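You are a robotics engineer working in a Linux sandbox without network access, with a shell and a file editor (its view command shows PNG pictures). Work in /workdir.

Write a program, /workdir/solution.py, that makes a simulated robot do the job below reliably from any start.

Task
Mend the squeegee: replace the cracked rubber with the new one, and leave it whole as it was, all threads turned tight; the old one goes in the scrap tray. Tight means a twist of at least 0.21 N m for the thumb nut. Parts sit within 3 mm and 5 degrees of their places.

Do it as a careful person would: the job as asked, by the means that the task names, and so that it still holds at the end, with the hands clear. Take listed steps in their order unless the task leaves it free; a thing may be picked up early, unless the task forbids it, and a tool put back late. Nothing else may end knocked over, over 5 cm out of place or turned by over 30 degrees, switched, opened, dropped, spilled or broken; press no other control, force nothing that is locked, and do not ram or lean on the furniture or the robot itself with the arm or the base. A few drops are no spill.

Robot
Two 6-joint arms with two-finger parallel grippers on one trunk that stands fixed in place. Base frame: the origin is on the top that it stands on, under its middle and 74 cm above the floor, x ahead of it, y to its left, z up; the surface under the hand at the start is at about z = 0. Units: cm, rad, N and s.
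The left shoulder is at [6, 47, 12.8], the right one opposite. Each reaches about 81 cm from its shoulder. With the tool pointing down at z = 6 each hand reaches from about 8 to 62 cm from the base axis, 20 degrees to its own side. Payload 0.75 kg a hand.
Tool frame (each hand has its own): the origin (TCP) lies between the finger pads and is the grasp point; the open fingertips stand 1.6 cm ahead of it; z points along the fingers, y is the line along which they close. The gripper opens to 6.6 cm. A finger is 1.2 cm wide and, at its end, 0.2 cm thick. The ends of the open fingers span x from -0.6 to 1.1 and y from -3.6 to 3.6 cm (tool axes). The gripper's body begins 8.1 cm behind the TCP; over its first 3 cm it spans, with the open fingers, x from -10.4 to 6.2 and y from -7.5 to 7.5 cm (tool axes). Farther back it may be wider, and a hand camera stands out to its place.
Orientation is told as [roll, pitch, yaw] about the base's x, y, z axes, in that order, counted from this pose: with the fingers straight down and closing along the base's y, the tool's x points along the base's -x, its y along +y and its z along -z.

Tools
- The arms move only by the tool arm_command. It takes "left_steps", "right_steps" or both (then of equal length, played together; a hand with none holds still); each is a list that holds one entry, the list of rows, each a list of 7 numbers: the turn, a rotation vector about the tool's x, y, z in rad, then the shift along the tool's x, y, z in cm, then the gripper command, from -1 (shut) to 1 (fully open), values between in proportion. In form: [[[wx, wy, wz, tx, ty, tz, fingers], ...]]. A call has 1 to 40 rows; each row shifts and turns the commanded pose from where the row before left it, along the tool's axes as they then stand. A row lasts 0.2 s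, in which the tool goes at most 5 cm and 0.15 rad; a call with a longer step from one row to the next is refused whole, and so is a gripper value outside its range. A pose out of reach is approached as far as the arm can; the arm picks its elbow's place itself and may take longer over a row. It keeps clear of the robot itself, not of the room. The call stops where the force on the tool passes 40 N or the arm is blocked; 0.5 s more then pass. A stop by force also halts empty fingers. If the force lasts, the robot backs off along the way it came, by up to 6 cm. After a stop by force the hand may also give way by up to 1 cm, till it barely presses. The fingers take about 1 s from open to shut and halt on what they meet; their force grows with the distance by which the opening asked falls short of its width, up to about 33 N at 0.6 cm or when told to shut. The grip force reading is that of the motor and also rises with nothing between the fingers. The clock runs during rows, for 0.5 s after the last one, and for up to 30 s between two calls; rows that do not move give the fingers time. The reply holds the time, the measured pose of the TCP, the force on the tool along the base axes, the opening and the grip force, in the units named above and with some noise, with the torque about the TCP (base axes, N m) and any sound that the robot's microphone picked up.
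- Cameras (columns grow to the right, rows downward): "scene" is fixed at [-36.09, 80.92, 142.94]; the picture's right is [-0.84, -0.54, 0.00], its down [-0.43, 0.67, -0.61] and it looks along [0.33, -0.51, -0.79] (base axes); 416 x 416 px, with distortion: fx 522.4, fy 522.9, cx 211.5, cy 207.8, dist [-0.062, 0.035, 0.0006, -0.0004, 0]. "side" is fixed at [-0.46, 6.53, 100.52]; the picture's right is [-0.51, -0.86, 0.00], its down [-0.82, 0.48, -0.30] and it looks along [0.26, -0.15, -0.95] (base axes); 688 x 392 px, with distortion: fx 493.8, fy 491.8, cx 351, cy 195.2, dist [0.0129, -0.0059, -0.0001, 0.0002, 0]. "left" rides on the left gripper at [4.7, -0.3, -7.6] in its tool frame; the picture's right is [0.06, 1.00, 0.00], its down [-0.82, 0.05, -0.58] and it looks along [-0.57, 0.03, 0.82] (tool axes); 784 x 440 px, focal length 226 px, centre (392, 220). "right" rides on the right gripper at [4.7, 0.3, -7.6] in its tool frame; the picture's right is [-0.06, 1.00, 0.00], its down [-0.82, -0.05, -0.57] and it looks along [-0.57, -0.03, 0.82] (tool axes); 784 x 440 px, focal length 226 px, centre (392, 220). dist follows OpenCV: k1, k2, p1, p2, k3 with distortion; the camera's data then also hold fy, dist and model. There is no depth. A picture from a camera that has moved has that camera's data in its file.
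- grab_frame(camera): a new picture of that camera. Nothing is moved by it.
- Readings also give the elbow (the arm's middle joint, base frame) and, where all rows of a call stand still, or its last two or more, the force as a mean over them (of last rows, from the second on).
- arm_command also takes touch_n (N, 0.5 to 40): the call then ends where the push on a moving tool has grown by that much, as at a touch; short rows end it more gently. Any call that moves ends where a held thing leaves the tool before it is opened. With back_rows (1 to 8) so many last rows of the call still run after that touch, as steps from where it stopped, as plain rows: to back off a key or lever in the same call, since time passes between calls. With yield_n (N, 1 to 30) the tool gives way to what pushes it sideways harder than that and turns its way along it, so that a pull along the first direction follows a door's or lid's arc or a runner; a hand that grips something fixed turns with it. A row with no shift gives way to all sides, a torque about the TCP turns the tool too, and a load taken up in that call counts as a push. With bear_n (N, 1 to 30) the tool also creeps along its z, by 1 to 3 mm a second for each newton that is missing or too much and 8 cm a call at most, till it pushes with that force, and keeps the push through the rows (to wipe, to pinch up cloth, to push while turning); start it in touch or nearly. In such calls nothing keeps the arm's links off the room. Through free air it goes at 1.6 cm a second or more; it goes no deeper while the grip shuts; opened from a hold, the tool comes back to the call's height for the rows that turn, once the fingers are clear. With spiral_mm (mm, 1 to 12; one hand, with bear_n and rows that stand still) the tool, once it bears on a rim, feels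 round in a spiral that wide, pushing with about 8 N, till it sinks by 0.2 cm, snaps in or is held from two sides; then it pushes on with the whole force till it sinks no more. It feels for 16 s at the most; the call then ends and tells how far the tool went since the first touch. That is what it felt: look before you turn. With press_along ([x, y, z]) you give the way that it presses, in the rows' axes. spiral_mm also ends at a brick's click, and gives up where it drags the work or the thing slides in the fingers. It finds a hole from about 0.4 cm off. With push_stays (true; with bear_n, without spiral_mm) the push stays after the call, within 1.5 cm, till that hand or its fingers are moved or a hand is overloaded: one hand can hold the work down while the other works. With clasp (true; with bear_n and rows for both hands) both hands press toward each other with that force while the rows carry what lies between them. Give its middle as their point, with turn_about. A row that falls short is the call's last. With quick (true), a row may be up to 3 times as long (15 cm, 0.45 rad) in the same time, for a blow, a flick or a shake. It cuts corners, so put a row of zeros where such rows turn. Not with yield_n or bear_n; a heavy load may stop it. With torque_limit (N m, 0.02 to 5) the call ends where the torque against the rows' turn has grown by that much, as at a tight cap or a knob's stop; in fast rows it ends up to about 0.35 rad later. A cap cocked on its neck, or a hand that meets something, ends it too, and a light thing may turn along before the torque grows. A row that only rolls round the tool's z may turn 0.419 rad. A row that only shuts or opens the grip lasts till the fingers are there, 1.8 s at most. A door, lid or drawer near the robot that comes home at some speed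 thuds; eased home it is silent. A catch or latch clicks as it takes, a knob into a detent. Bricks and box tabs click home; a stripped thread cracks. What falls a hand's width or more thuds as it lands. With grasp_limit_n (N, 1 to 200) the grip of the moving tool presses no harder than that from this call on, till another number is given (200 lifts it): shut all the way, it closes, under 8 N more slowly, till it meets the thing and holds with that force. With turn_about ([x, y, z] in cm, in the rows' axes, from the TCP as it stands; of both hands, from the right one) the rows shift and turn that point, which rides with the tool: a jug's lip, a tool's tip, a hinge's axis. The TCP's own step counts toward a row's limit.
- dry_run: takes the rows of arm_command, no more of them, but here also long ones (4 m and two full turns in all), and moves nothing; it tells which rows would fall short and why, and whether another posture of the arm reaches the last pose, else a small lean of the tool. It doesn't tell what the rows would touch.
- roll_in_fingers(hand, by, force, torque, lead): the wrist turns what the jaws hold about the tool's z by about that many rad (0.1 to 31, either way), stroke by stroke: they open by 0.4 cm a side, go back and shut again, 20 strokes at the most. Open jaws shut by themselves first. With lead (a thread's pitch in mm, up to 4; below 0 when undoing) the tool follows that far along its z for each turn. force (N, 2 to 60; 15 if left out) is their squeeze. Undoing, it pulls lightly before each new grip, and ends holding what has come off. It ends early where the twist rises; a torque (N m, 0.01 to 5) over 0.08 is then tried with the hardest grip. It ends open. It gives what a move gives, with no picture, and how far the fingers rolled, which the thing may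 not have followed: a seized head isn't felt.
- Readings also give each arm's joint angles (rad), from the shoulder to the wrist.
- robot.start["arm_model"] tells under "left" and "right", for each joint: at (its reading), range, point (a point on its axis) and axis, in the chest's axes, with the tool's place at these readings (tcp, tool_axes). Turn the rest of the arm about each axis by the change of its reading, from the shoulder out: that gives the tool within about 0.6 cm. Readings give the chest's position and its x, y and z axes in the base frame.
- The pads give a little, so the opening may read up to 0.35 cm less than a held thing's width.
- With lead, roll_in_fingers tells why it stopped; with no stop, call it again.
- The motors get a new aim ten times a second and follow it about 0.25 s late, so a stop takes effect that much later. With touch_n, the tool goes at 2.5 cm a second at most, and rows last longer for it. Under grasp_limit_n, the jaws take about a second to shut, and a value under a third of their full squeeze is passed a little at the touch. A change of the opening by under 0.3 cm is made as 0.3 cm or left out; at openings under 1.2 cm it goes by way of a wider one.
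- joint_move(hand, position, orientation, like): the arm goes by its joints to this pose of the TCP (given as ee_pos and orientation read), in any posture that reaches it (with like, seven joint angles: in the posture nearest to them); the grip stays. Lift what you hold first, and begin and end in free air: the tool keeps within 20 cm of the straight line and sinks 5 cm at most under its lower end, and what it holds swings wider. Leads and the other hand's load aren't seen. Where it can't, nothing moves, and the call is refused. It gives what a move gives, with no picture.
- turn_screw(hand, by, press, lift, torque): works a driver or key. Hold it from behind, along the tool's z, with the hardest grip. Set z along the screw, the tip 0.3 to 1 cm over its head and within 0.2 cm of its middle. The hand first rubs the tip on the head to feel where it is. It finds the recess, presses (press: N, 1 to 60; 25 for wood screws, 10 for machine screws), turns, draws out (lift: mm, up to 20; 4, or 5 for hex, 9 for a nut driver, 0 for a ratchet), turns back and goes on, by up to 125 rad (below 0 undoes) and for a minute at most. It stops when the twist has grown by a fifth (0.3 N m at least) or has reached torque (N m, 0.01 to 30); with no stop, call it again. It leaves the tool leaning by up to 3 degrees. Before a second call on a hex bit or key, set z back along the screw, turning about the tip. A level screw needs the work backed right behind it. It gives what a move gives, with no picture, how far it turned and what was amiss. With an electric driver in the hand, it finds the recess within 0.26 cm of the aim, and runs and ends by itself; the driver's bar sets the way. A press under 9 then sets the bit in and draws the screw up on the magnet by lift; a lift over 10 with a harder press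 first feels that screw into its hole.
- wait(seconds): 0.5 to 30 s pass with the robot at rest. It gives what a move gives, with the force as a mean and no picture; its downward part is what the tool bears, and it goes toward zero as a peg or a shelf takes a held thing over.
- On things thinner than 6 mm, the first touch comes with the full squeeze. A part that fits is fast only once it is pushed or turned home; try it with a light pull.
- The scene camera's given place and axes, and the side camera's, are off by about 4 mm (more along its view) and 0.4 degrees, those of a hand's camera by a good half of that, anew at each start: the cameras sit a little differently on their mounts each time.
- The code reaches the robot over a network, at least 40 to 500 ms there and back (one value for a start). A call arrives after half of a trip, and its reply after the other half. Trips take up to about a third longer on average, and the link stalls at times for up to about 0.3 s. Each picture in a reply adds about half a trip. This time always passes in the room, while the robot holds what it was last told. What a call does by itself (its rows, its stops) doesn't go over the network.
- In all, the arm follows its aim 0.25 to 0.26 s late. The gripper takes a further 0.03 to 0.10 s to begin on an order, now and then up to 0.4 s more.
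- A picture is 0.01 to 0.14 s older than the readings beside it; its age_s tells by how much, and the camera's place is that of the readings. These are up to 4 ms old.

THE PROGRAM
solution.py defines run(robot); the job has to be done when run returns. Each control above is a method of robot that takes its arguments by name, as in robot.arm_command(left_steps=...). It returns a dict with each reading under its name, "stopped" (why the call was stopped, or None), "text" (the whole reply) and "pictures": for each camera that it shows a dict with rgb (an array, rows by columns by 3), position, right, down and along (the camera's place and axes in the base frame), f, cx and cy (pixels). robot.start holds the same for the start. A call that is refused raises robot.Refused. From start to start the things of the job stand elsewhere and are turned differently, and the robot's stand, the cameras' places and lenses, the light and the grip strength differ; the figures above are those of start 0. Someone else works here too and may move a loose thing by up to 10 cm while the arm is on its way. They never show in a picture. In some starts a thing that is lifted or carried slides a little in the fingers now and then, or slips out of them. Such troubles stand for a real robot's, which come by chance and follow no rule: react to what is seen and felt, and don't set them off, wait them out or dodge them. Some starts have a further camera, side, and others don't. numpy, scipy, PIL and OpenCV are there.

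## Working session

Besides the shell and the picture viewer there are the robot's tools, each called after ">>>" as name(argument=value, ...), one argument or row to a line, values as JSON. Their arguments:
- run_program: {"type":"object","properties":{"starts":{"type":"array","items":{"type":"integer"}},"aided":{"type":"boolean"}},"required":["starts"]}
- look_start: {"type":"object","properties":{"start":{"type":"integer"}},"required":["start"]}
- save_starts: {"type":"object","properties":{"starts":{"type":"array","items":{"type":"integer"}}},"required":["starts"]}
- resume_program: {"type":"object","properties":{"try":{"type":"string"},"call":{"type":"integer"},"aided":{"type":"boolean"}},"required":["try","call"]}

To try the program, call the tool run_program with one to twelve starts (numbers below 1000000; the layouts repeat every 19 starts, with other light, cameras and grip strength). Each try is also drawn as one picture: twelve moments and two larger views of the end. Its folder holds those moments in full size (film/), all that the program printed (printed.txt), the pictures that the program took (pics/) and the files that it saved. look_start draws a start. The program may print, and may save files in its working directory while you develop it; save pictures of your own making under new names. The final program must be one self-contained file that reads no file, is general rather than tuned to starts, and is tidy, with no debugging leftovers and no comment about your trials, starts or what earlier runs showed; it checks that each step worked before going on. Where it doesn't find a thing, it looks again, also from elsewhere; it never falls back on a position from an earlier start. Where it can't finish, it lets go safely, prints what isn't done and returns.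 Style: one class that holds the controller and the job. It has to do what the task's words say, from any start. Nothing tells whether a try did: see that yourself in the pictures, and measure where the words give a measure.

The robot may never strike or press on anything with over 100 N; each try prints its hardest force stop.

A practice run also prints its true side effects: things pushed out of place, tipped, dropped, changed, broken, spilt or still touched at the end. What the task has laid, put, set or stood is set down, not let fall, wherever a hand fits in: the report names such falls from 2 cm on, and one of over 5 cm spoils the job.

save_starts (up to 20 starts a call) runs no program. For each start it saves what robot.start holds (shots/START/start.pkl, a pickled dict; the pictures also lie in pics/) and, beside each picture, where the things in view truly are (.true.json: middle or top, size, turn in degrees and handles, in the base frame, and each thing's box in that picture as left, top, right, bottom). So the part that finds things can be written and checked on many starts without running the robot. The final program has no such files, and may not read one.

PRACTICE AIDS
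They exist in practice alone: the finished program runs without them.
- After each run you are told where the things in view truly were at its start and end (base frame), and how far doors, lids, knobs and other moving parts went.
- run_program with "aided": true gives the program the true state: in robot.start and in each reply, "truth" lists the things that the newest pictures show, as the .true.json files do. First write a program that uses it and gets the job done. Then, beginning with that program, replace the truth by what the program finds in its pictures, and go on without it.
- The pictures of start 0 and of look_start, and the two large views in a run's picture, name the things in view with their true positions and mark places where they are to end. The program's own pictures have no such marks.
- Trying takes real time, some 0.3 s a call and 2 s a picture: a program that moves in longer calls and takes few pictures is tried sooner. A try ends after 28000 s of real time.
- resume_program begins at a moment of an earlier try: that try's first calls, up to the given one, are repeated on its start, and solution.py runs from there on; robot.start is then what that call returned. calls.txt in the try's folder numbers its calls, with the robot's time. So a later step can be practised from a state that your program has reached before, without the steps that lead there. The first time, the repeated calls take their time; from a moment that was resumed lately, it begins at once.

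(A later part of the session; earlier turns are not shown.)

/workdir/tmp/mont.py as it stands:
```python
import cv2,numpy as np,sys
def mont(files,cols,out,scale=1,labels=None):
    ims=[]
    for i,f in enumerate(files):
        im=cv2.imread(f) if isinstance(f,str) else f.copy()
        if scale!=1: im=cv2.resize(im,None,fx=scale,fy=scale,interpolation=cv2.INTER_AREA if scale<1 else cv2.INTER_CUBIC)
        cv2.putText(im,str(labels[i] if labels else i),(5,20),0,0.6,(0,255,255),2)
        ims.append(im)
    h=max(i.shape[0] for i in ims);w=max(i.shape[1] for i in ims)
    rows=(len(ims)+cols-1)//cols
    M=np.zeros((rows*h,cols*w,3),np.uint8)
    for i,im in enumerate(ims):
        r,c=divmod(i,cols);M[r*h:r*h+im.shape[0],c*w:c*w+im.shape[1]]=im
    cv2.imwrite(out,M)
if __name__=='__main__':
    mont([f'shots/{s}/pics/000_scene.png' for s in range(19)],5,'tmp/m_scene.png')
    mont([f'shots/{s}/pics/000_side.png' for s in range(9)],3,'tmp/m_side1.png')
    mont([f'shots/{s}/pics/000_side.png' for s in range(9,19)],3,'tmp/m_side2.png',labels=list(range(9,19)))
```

View /workdir/tmp/m_scene.png

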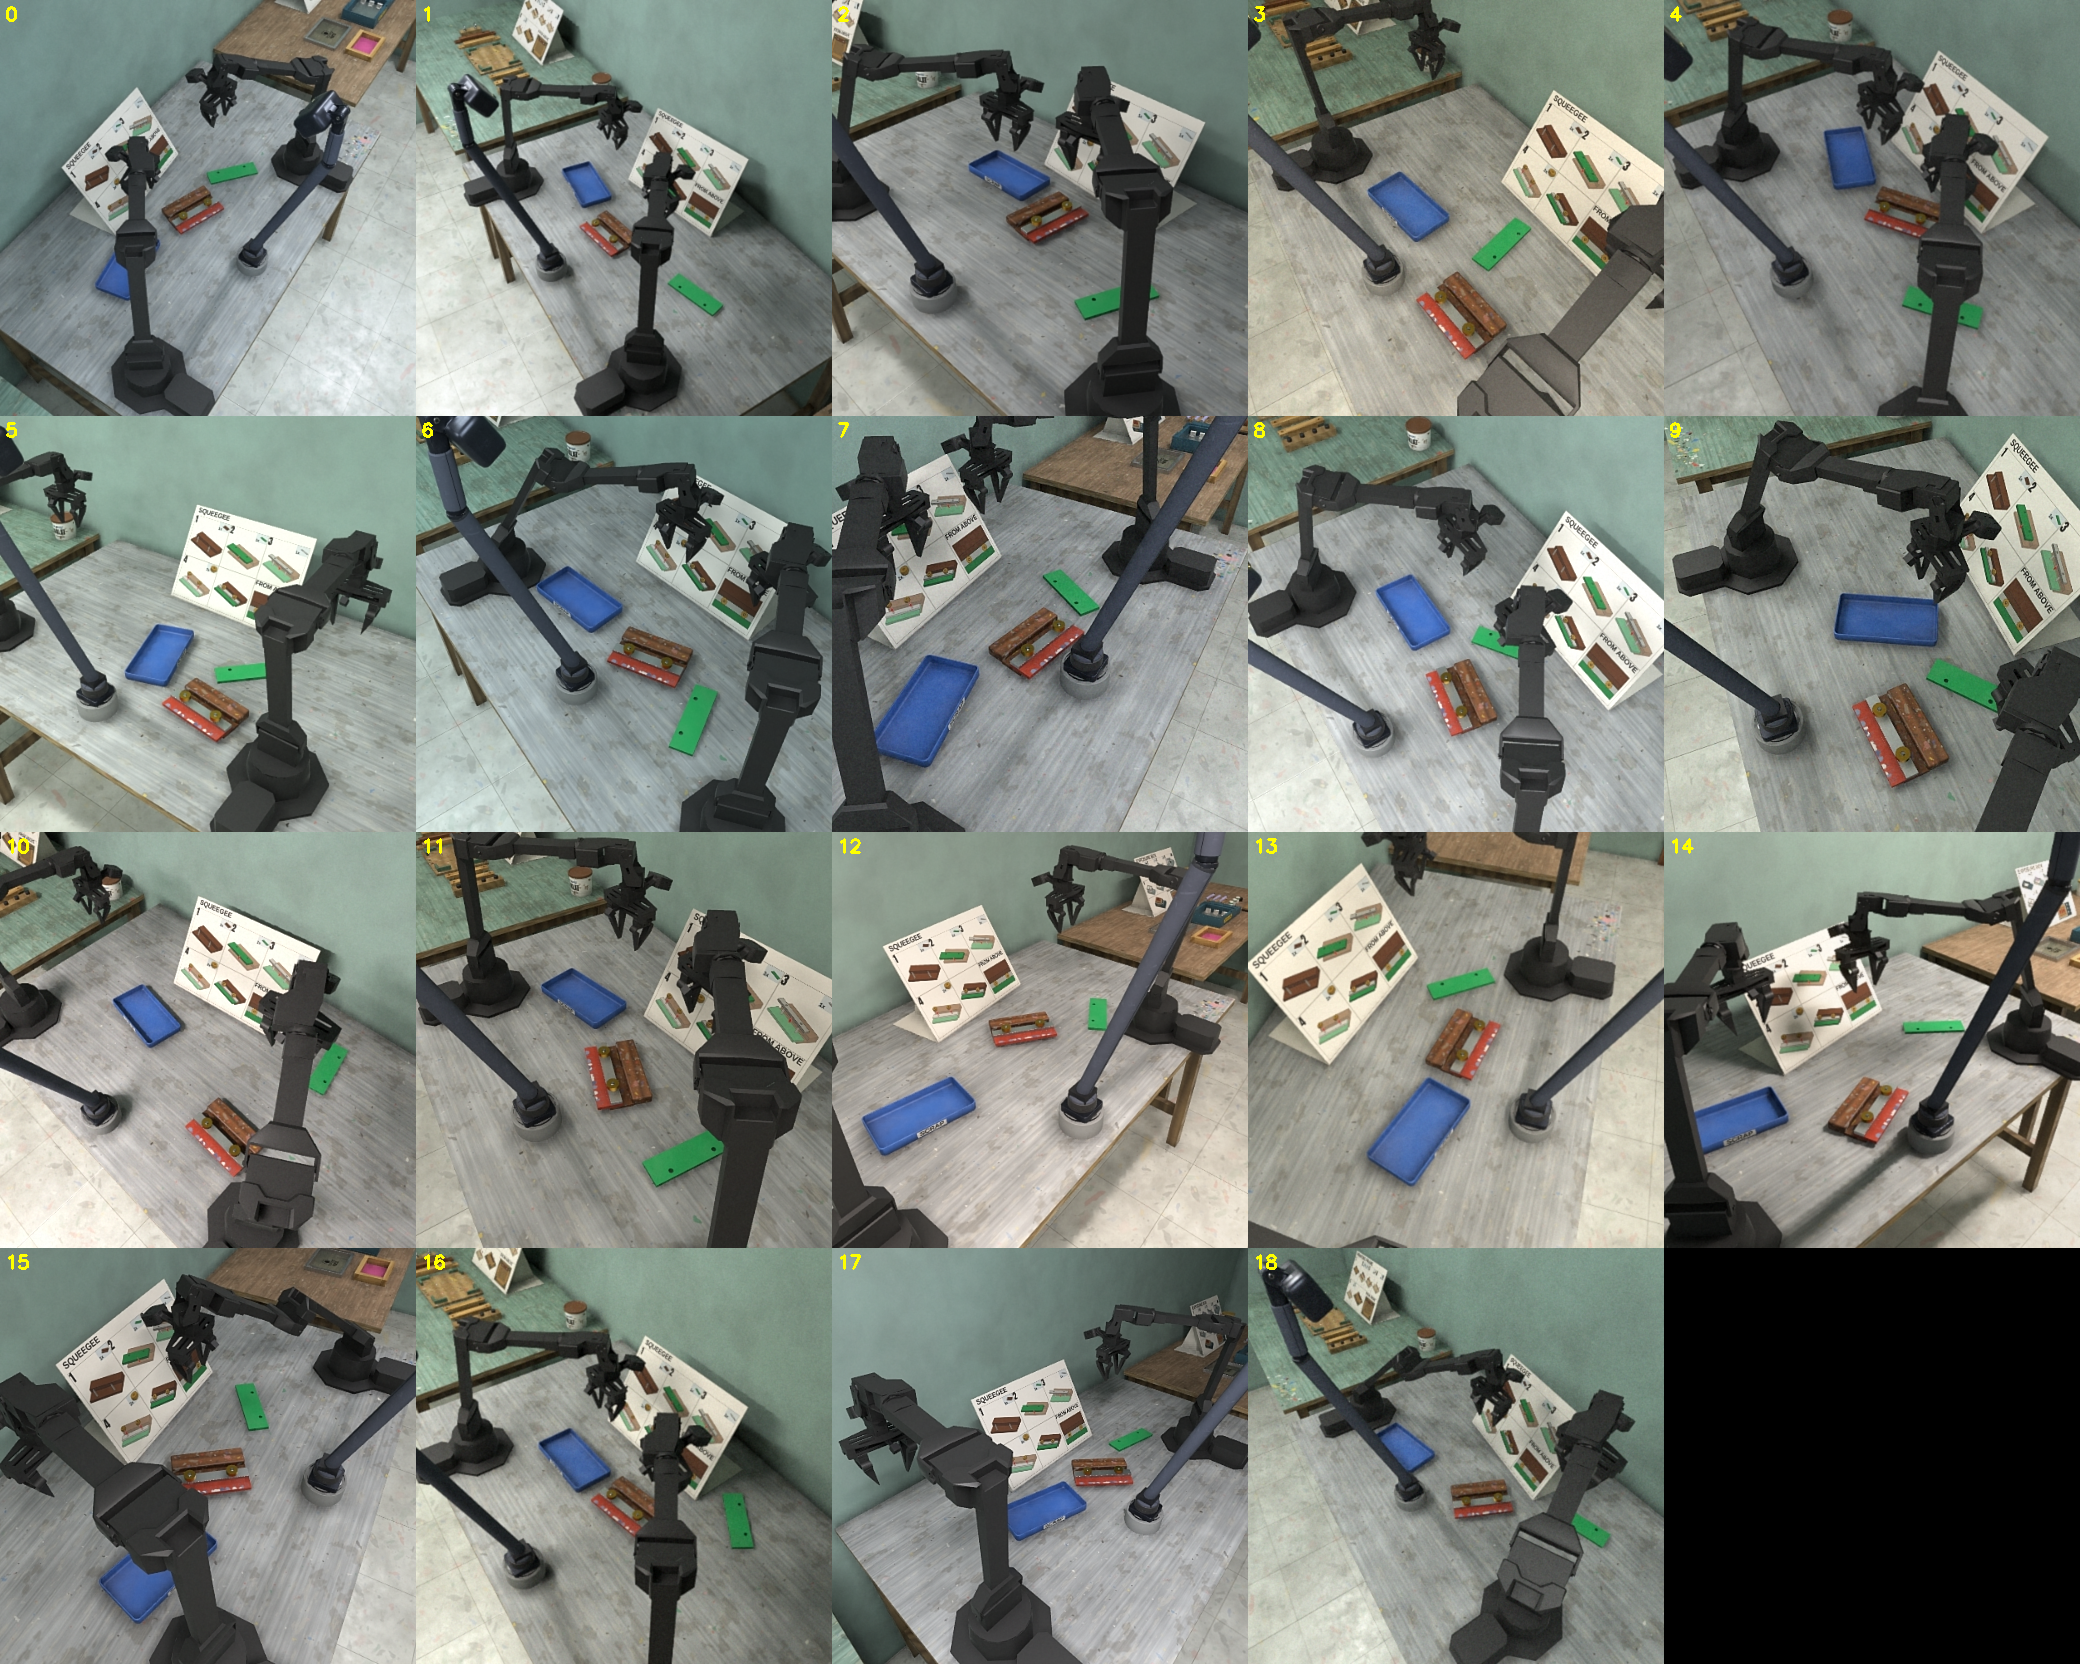

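View /workdir/tmp/m_side1.png

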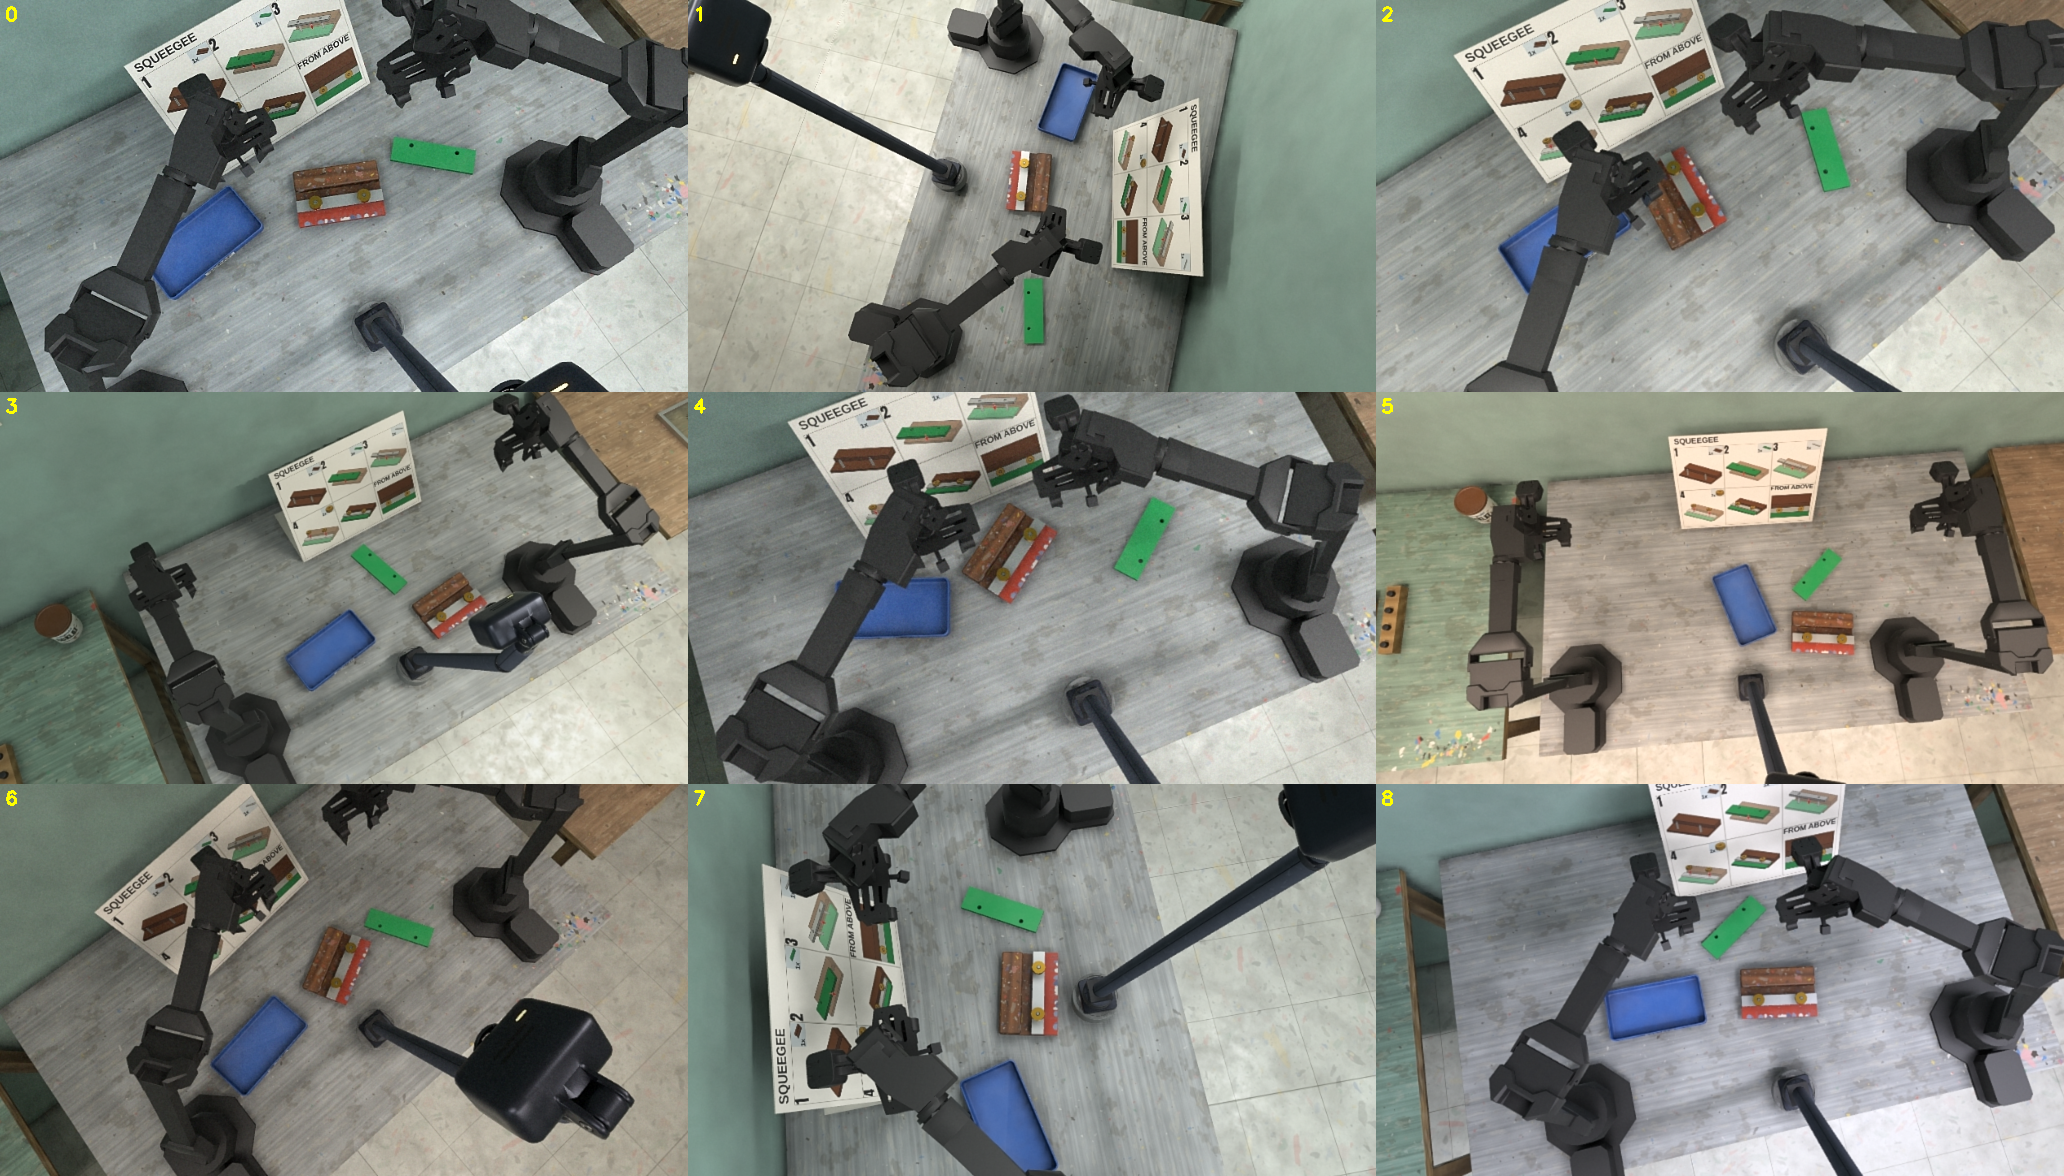

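View /workdir/tmp/m_side2.png

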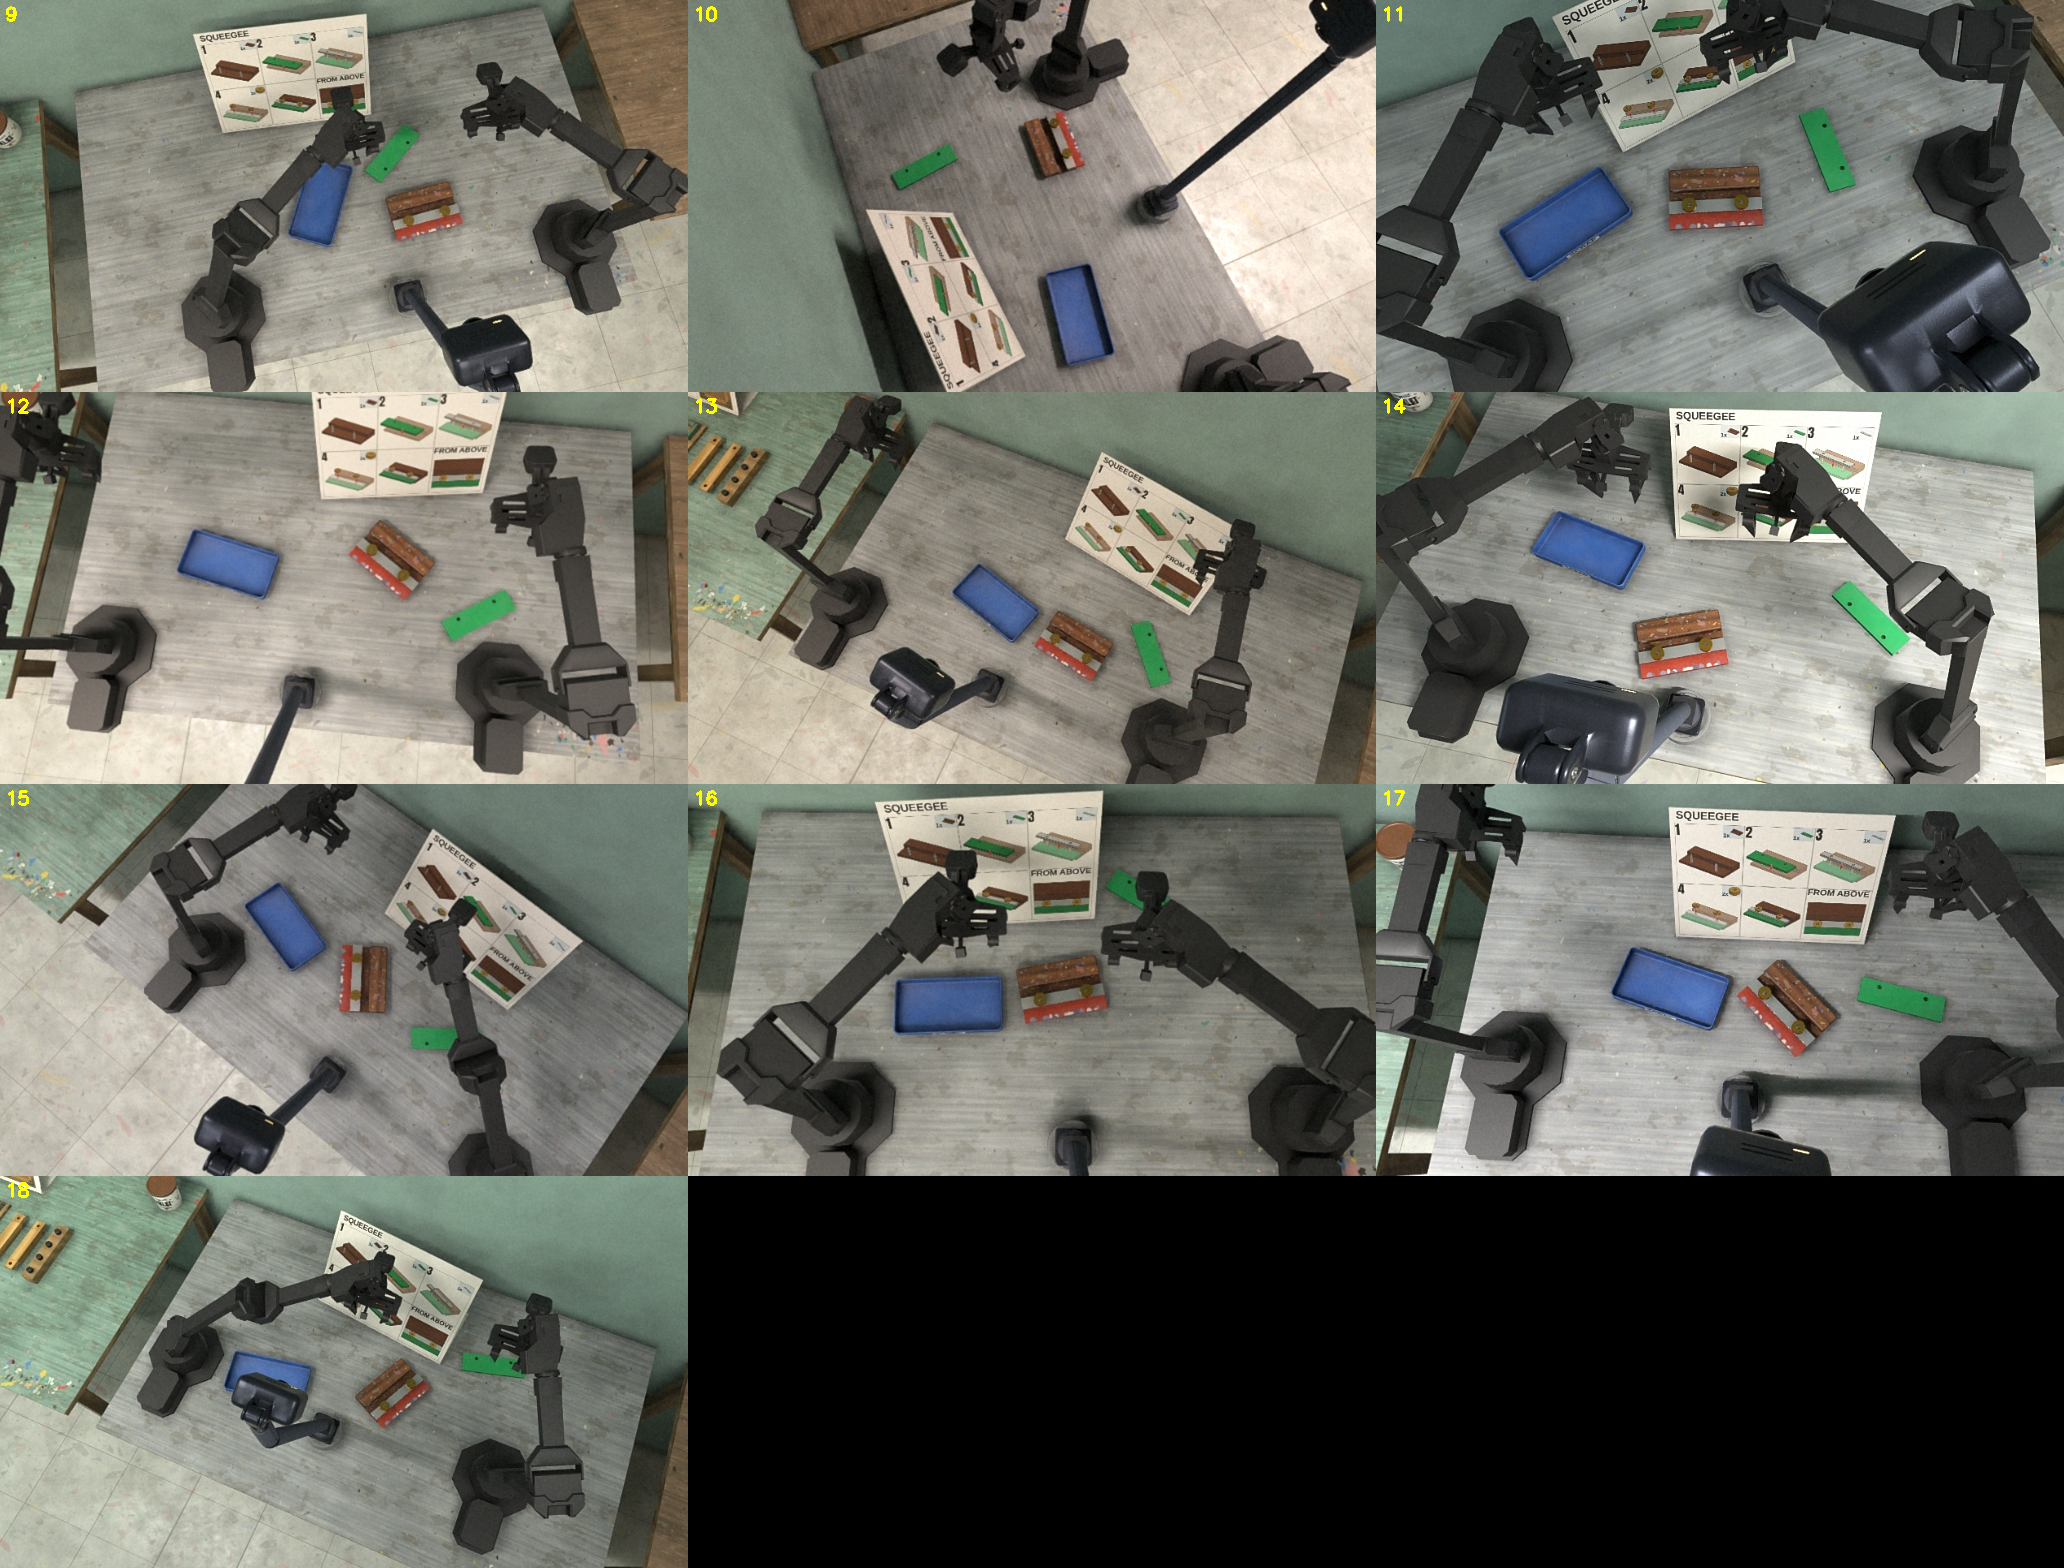

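```bash
cd /workdir; cat > tmp/a.py <<'E'
import sys; sys.path.insert(0,'tmp')
from mont import *
mont([f'shots/{s}/pics/000_{c}.png' for s in (2,4,12,16) for c in ('left','right')],2,'tmp/m1.png')
im=cv2.imread('shots/17/pics/000_side.png')[10:170,280:530]
cv2.imwrite('tmp/leaf.png',cv2.resize(im,None,fx=5,fy=5,interpolation=cv2.INTER_CUBIC))
E
python3 tmp/a.py
```

```text
(no output)
```

View /workdir/tmp/m1.png

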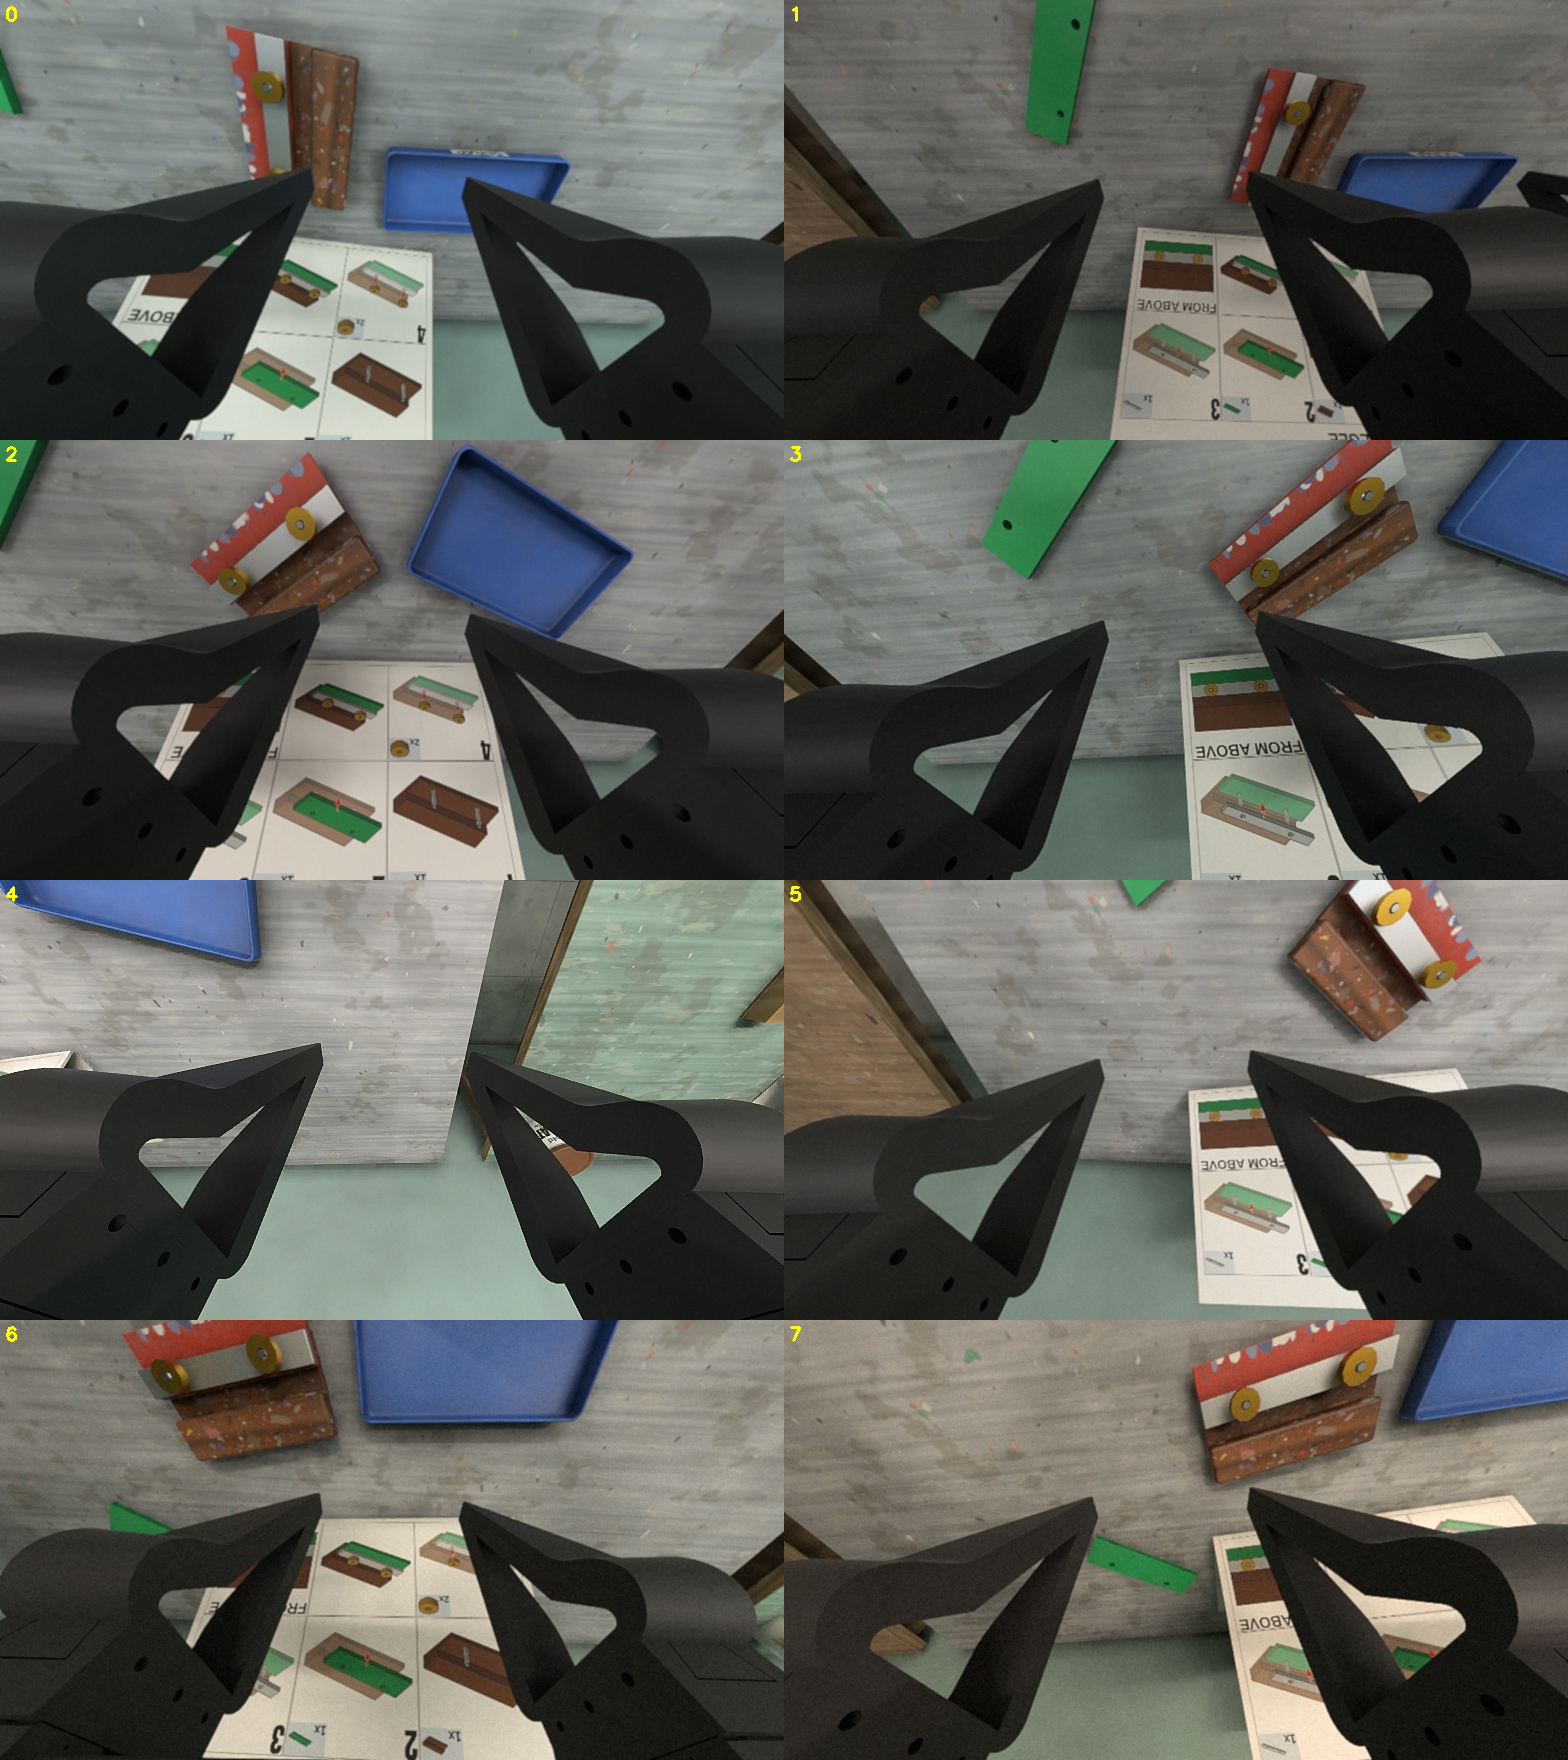

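View /workdir/tmp/leaf.png

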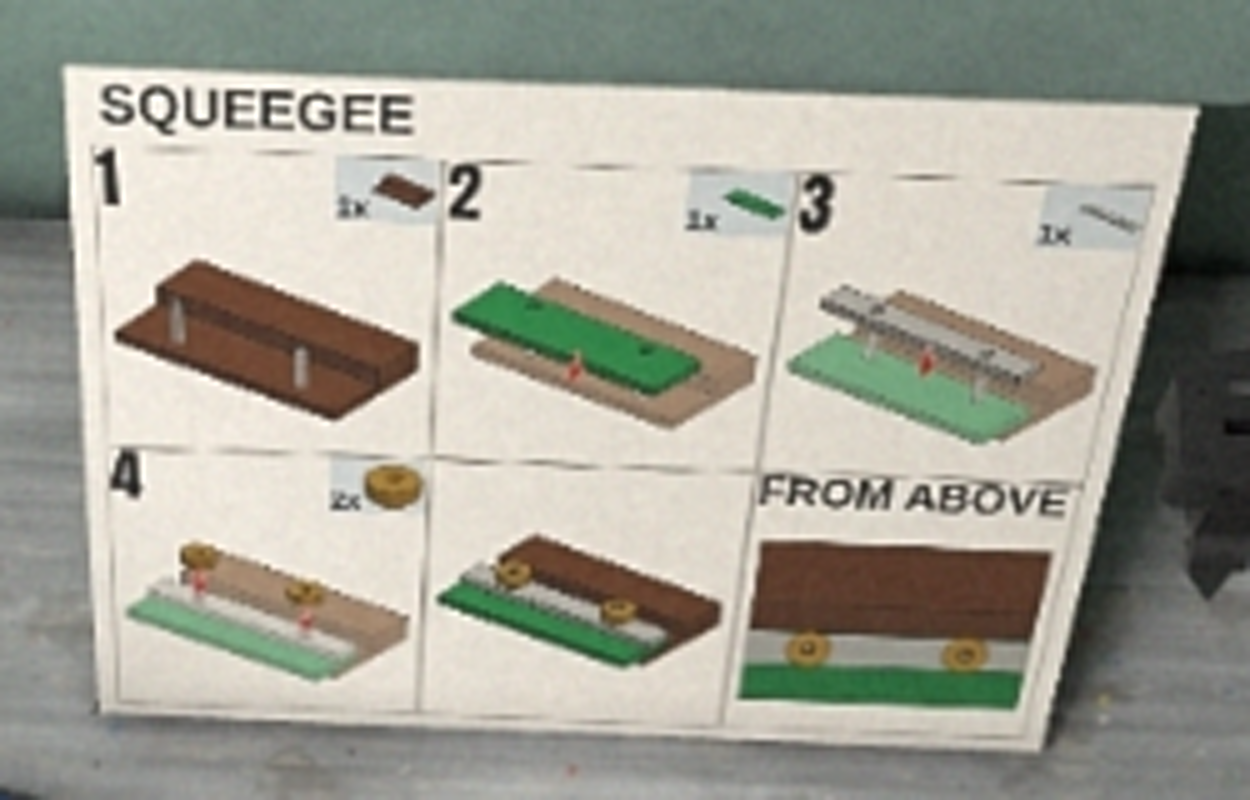

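```bash
cd /workdir; cat > tmp/base.py <<'E'
import time, pickle
import numpy as np
import cv2
from scipy.spatial.transform import Rotation as Rot

DOWN = np.diag([-1.0, 1.0, -1.0])
def Rz(a): return Rot.from_rotvec([0,0,a]).as_matrix()
def rv(v): return Rot.from_rotvec(v).as_matrix()
def pose_of(r, h):
    return np.array(r[h+'_ee_pos'],float), Rot.from_euler('xyz', r[h+'_orientation']).as_matrix() @ DOWN

class B:
    def __init__(s, robot):
        s.robot=robot; s.r=robot.start
        s.cmd={h:pose_of(s.r,h) for h in ('left','right')}
        s.g={h:1.0 for h in ('left','right')}
        s.n=0
    def rows(s,h,p,R,g,step=4.0,ang=0.13,hold=0):
        p0,R0=s.cmd[h]
        w=Rot.from_matrix(R0.T@R).as_rotvec()
        n=max(1,int(np.ceil(max(np.linalg.norm(p-p0)/step,np.linalg.norm(w)/ang))))
        out=[];Rc=R0
        for i in range(n):
            out.append(list(map(float,np.r_[w/n,Rc.T@(p-p0)/n,g])))
            Rc=Rc@rv(w/n)
        out+= [[0,0,0,0,0,0,g]]*hold
        return out
    def move(s,h,p,R,g=None,step=4.0,ang=0.13,hold=0,**k):
        p=np.array(p,float)
        if g is not None: s.g[h]=g
        rows=s.rows(h,p,R,s.g[h],step,ang,hold)
        for i in range(0,len(rows),40):
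            s.r=s.robot.arm_command(**{h+'_steps':[rows[i:i+40]]},**k)
        s.cmd[h]=(p,R)
        s.rep(h)
        return s.r
    def rep(s,h):
        p,R=s.cmd[h]
        q,Q=pose_of(s.r,h)
        print('t',s.r['time'],h,'cmd',np.round(p,2),'err',np.round(q-p,2),'rot',np.round(np.degrees(Rot.from_matrix(Q@R.T).as_rotvec()),2),'F',s.r[h+'_contact_force'],'T',s.r[h+'_ft_torque'],'gap',s.r[h+'_finger_gap'],s.r[h+'_gripper_force'],'stop',s.r['stopped'],list(s.r.get('pictures',{})))
    def snap(s,c,tag=''):
        r=s.robot.grab_frame(camera=c)
        pickle.dump(r,open(f'snap{s.n:03d}_{c}{tag}.pkl','wb')); s.n+=1
        return r
E
cat tmp/base.py > solution.py; cat >> solution.py <<'E'

def run(robot):
    b=B(robot)
    print([m for m in dir(robot) if not m.startswith('_')])
    print(robot.start['truth'])
    r=b.move('left',[30,30,24],DOWN)
    print(r['text']); print(r.keys())
    r=b.move('right',[30,-8,18],DOWN)
    r=b.snap('right'); print(r['text']); print(r.keys())
    for i in range(3): b.move('right',[30,-8,18],DOWN)
    yaw=np.radians(-22)
    b.move('right',[27,-7,12],Rz(yaw)@DOWN); b.snap('right')
    b.move('right',[27,-7,8],Rz(yaw)@DOWN); b.snap('right')
    b.move('right',[27,-7,12],Rz(yaw+np.pi/2)@DOWN); b.snap('right')
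    b.move('right',[27,-7,8],Rz(yaw+np.pi/2)@DOWN); b.snap('right')
    b.move('right',[32,2,8],Rz(yaw+np.pi/2)@DOWN); b.snap('right')
    b.move('right',[32,2,12],Rz(yaw-np.pi/2+0.2)@DOWN)
    b.move('right',[25,-29,8],Rz(np.radians(-131))@DOWN); b.snap('right')
    b.move('right',[25,-29,4.5],Rz(np.radians(-131))@DOWN); b.snap('right')
    r=robot.dry_run(right_steps=[[[0,0,0,-70,0,0,1]]]); print(r)
E
```

```text
(no output)
```

>>> run_program(
  starts=[0],
  aided=true,
)

```text
start 0: the program ran to its end; ended at 29 s after 22 calls; force stops 0; side effects: none; picture: runs/002_start0/film.png
truly, at the start (base frame, cm): squeegee handle middle [28.7, -7.6, 2.2], turned -112.0 degrees; new rubber middle [24.9, -29.3, 0.5], turned -131.0 degrees; clamp strip middle [25.7, -6.5, 2.2], turned -112.0 degrees; thumb nut middle [27.5, -1.8, 3.3], turned -112.0 degrees; thumb nut middle [23.8, -11.1, 3.3], turned -112.0 degrees; cracked rubber middle [24.4, -5.9, 1.4], turned -112.0 degrees; scrap top [32.6, 21.9, 0.4], turned -79.0 degrees; scrap tray middle [32.6, 21.9, 1.3], turned -79.0 degrees; squeegee leaflet middle [54.8, -5.0, 13.3], turned -85.0 degrees
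truly, at the end (base frame, cm): squeegee handle middle [28.7, -7.6, 2.2], turned -112.0 degrees; new rubber middle [24.9, -29.3, 0.5], turned -131.0 degrees; clamp strip middle [25.7, -6.5, 2.2], turned -112.0 degrees; thumb nut middle [27.5, -1.8, 3.3], turned -112.0 degrees; thumb nut middle [23.8, -11.1, 3.3], turned -112.0 degrees; cracked rubber middle [24.4, -5.9, 1.4], turned -112.0 degrees; scrap top [32.6, 21.9, 0.4], turned -79.0 degrees; scrap tray middle [32.6, 21.9, 1.3], turned -79.0 degrees; squeegee leaflet middle [54.8, -5.0, 13.3], turned -85.0 degrees
ot [ 0.22 -0.52 -0.  ] F [0.7, 1.4, 3.4] T [-0.11, 0.14, 0.0] gap 6.61 0.1 stop None []
t 14.5 right cmd [27. -7. 12.] err [-0.06 -0.16 -1.52] rot [-1.79  0.61 -0.39] F [-0.1, -0.1, -6.1] T [0.2, -0.08, -0.03] gap 6.61 0.0 stop None []
t 16.0 right cmd [27. -7.  8.] err [0.19 0.25 0.63] rot [ 0.37 -0.46 -0.11] F [0.3, 2.1, 2.7] T [-0.14, 0.12, -0.03] gap 6.61 0.0 stop None []
t 18.0 right cmd [32.  2.  8.] err [-0.21 -0.04  0.22] rot [-0.11 -0.27 -0.22] F [-9.2, -13.8, -3.0] T [0.13, -0.03, -0.03] gap 6.61 0.0 stop None []
t 23.9 right cmd [32.  2. 12.] err [-0.03  0.   -0.13] rot [-0.51  0.09  0.45] F [-9.1, -17.3, -4.0] T [0.24, -0.05, 0.03] gap 6.61 0.1 stop None []
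t 26.6 right cmd [ 25. -29.   8.] err [-0.07  0.39 -0.45] rot [-0.52  0.45  1.17] F [6.2, 5.8, -0.3] T [-0.14, 0.1, 0.18] gap 6.61 0.0 stop None []
t 28.1 right cmd [ 25.  -29.    4.5] err [0.09 0.25 0.52] rot [ 0.53 -0.53  0.59] F [0.5, 0.2, 4.3] T [-0.18, 0.1, 0.13] gap 6.61 0.1 stop None []
{'stopped': None, 'text': "right hand would fall short: row 1 (row 1: the arm would meet the robot's body; short by 57.5 cm and 0.0 rad; another posture of the arm reaches the last pose)", 'right hand would fall short': "row 1 (row 1: the arm would meet the robot's body; short by 57.5 cm and 0.0 rad; another posture of the arm reaches the last pose)", 'truth': [{'name': 'squeegee handle', 'centre': [28.7, -7.6, 2.2], 'size': [18.0, 9.6, 4.3], 'yaw': -112.0, 'tilt': 0, 'foot_top_z': [0.0, 4.3]}, {'name': 'new rubber', 'centre': [24.9, -29.3, 0.5], 'size': [18.0, 5.5, 0.9], 'yaw': -131.0, 'tilt': 0, 'foot_top_z': [0.0, 0.9]}, {'name': 'clamp strip', 'centre': [25.7, -6.5, 2.2], 'size': [18.0, 2.5, 0.8], 'yaw': -112.0, 'tilt': 0, 'foot_top_z': [1.8, 2.6]}, {'name': 'thumb nut', 'centre': [27.5, -1.8, 3.3], 'size': [2.8, 2.8, 1.5], 'yaw': -112.0, 'tilt': 0, 'foot_top_z': [2.6, 4.1]}, {'name': 'thumb nut', 'centre': [23.8, -11.1, 3.3], 'size': [2.8, 2.8, 1.5], 'yaw': -112.0, 'tilt': 0, 'foot_top_z': [2.6, 4.1]}, {'name': 'cracked rubber', 'centre': [24.4, -5.9, 1.4], 'size': [18.0, 5.5, 0.9], 'yaw': -112.0, 'tilt': 0, 'foot_top_z': [0.9, 1.8]}, {'name': 'scrap', 'top': [32.6, 21.9, 0.4], 'size': [22.4, 11.4], 'yaw': -79.0}, {'name': 'scrap tray', 'centre': [32.6, 21.9, 1.3], 'size': [23.0, 12.0, 2.5], 'yaw': -79.0, 'tilt': 0, 'foot_top_z': [0.0, 2.5]}, {'name': 'squeegee leaflet', 'centre': [54.8, -5.0, 13.3], 'size': [42.0, 19.3, 26.5], 'yaw': -85.0, 'tilt': 0, 'foot_top_z': [0.0, 26.5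]}], 'pictures': {}}
```

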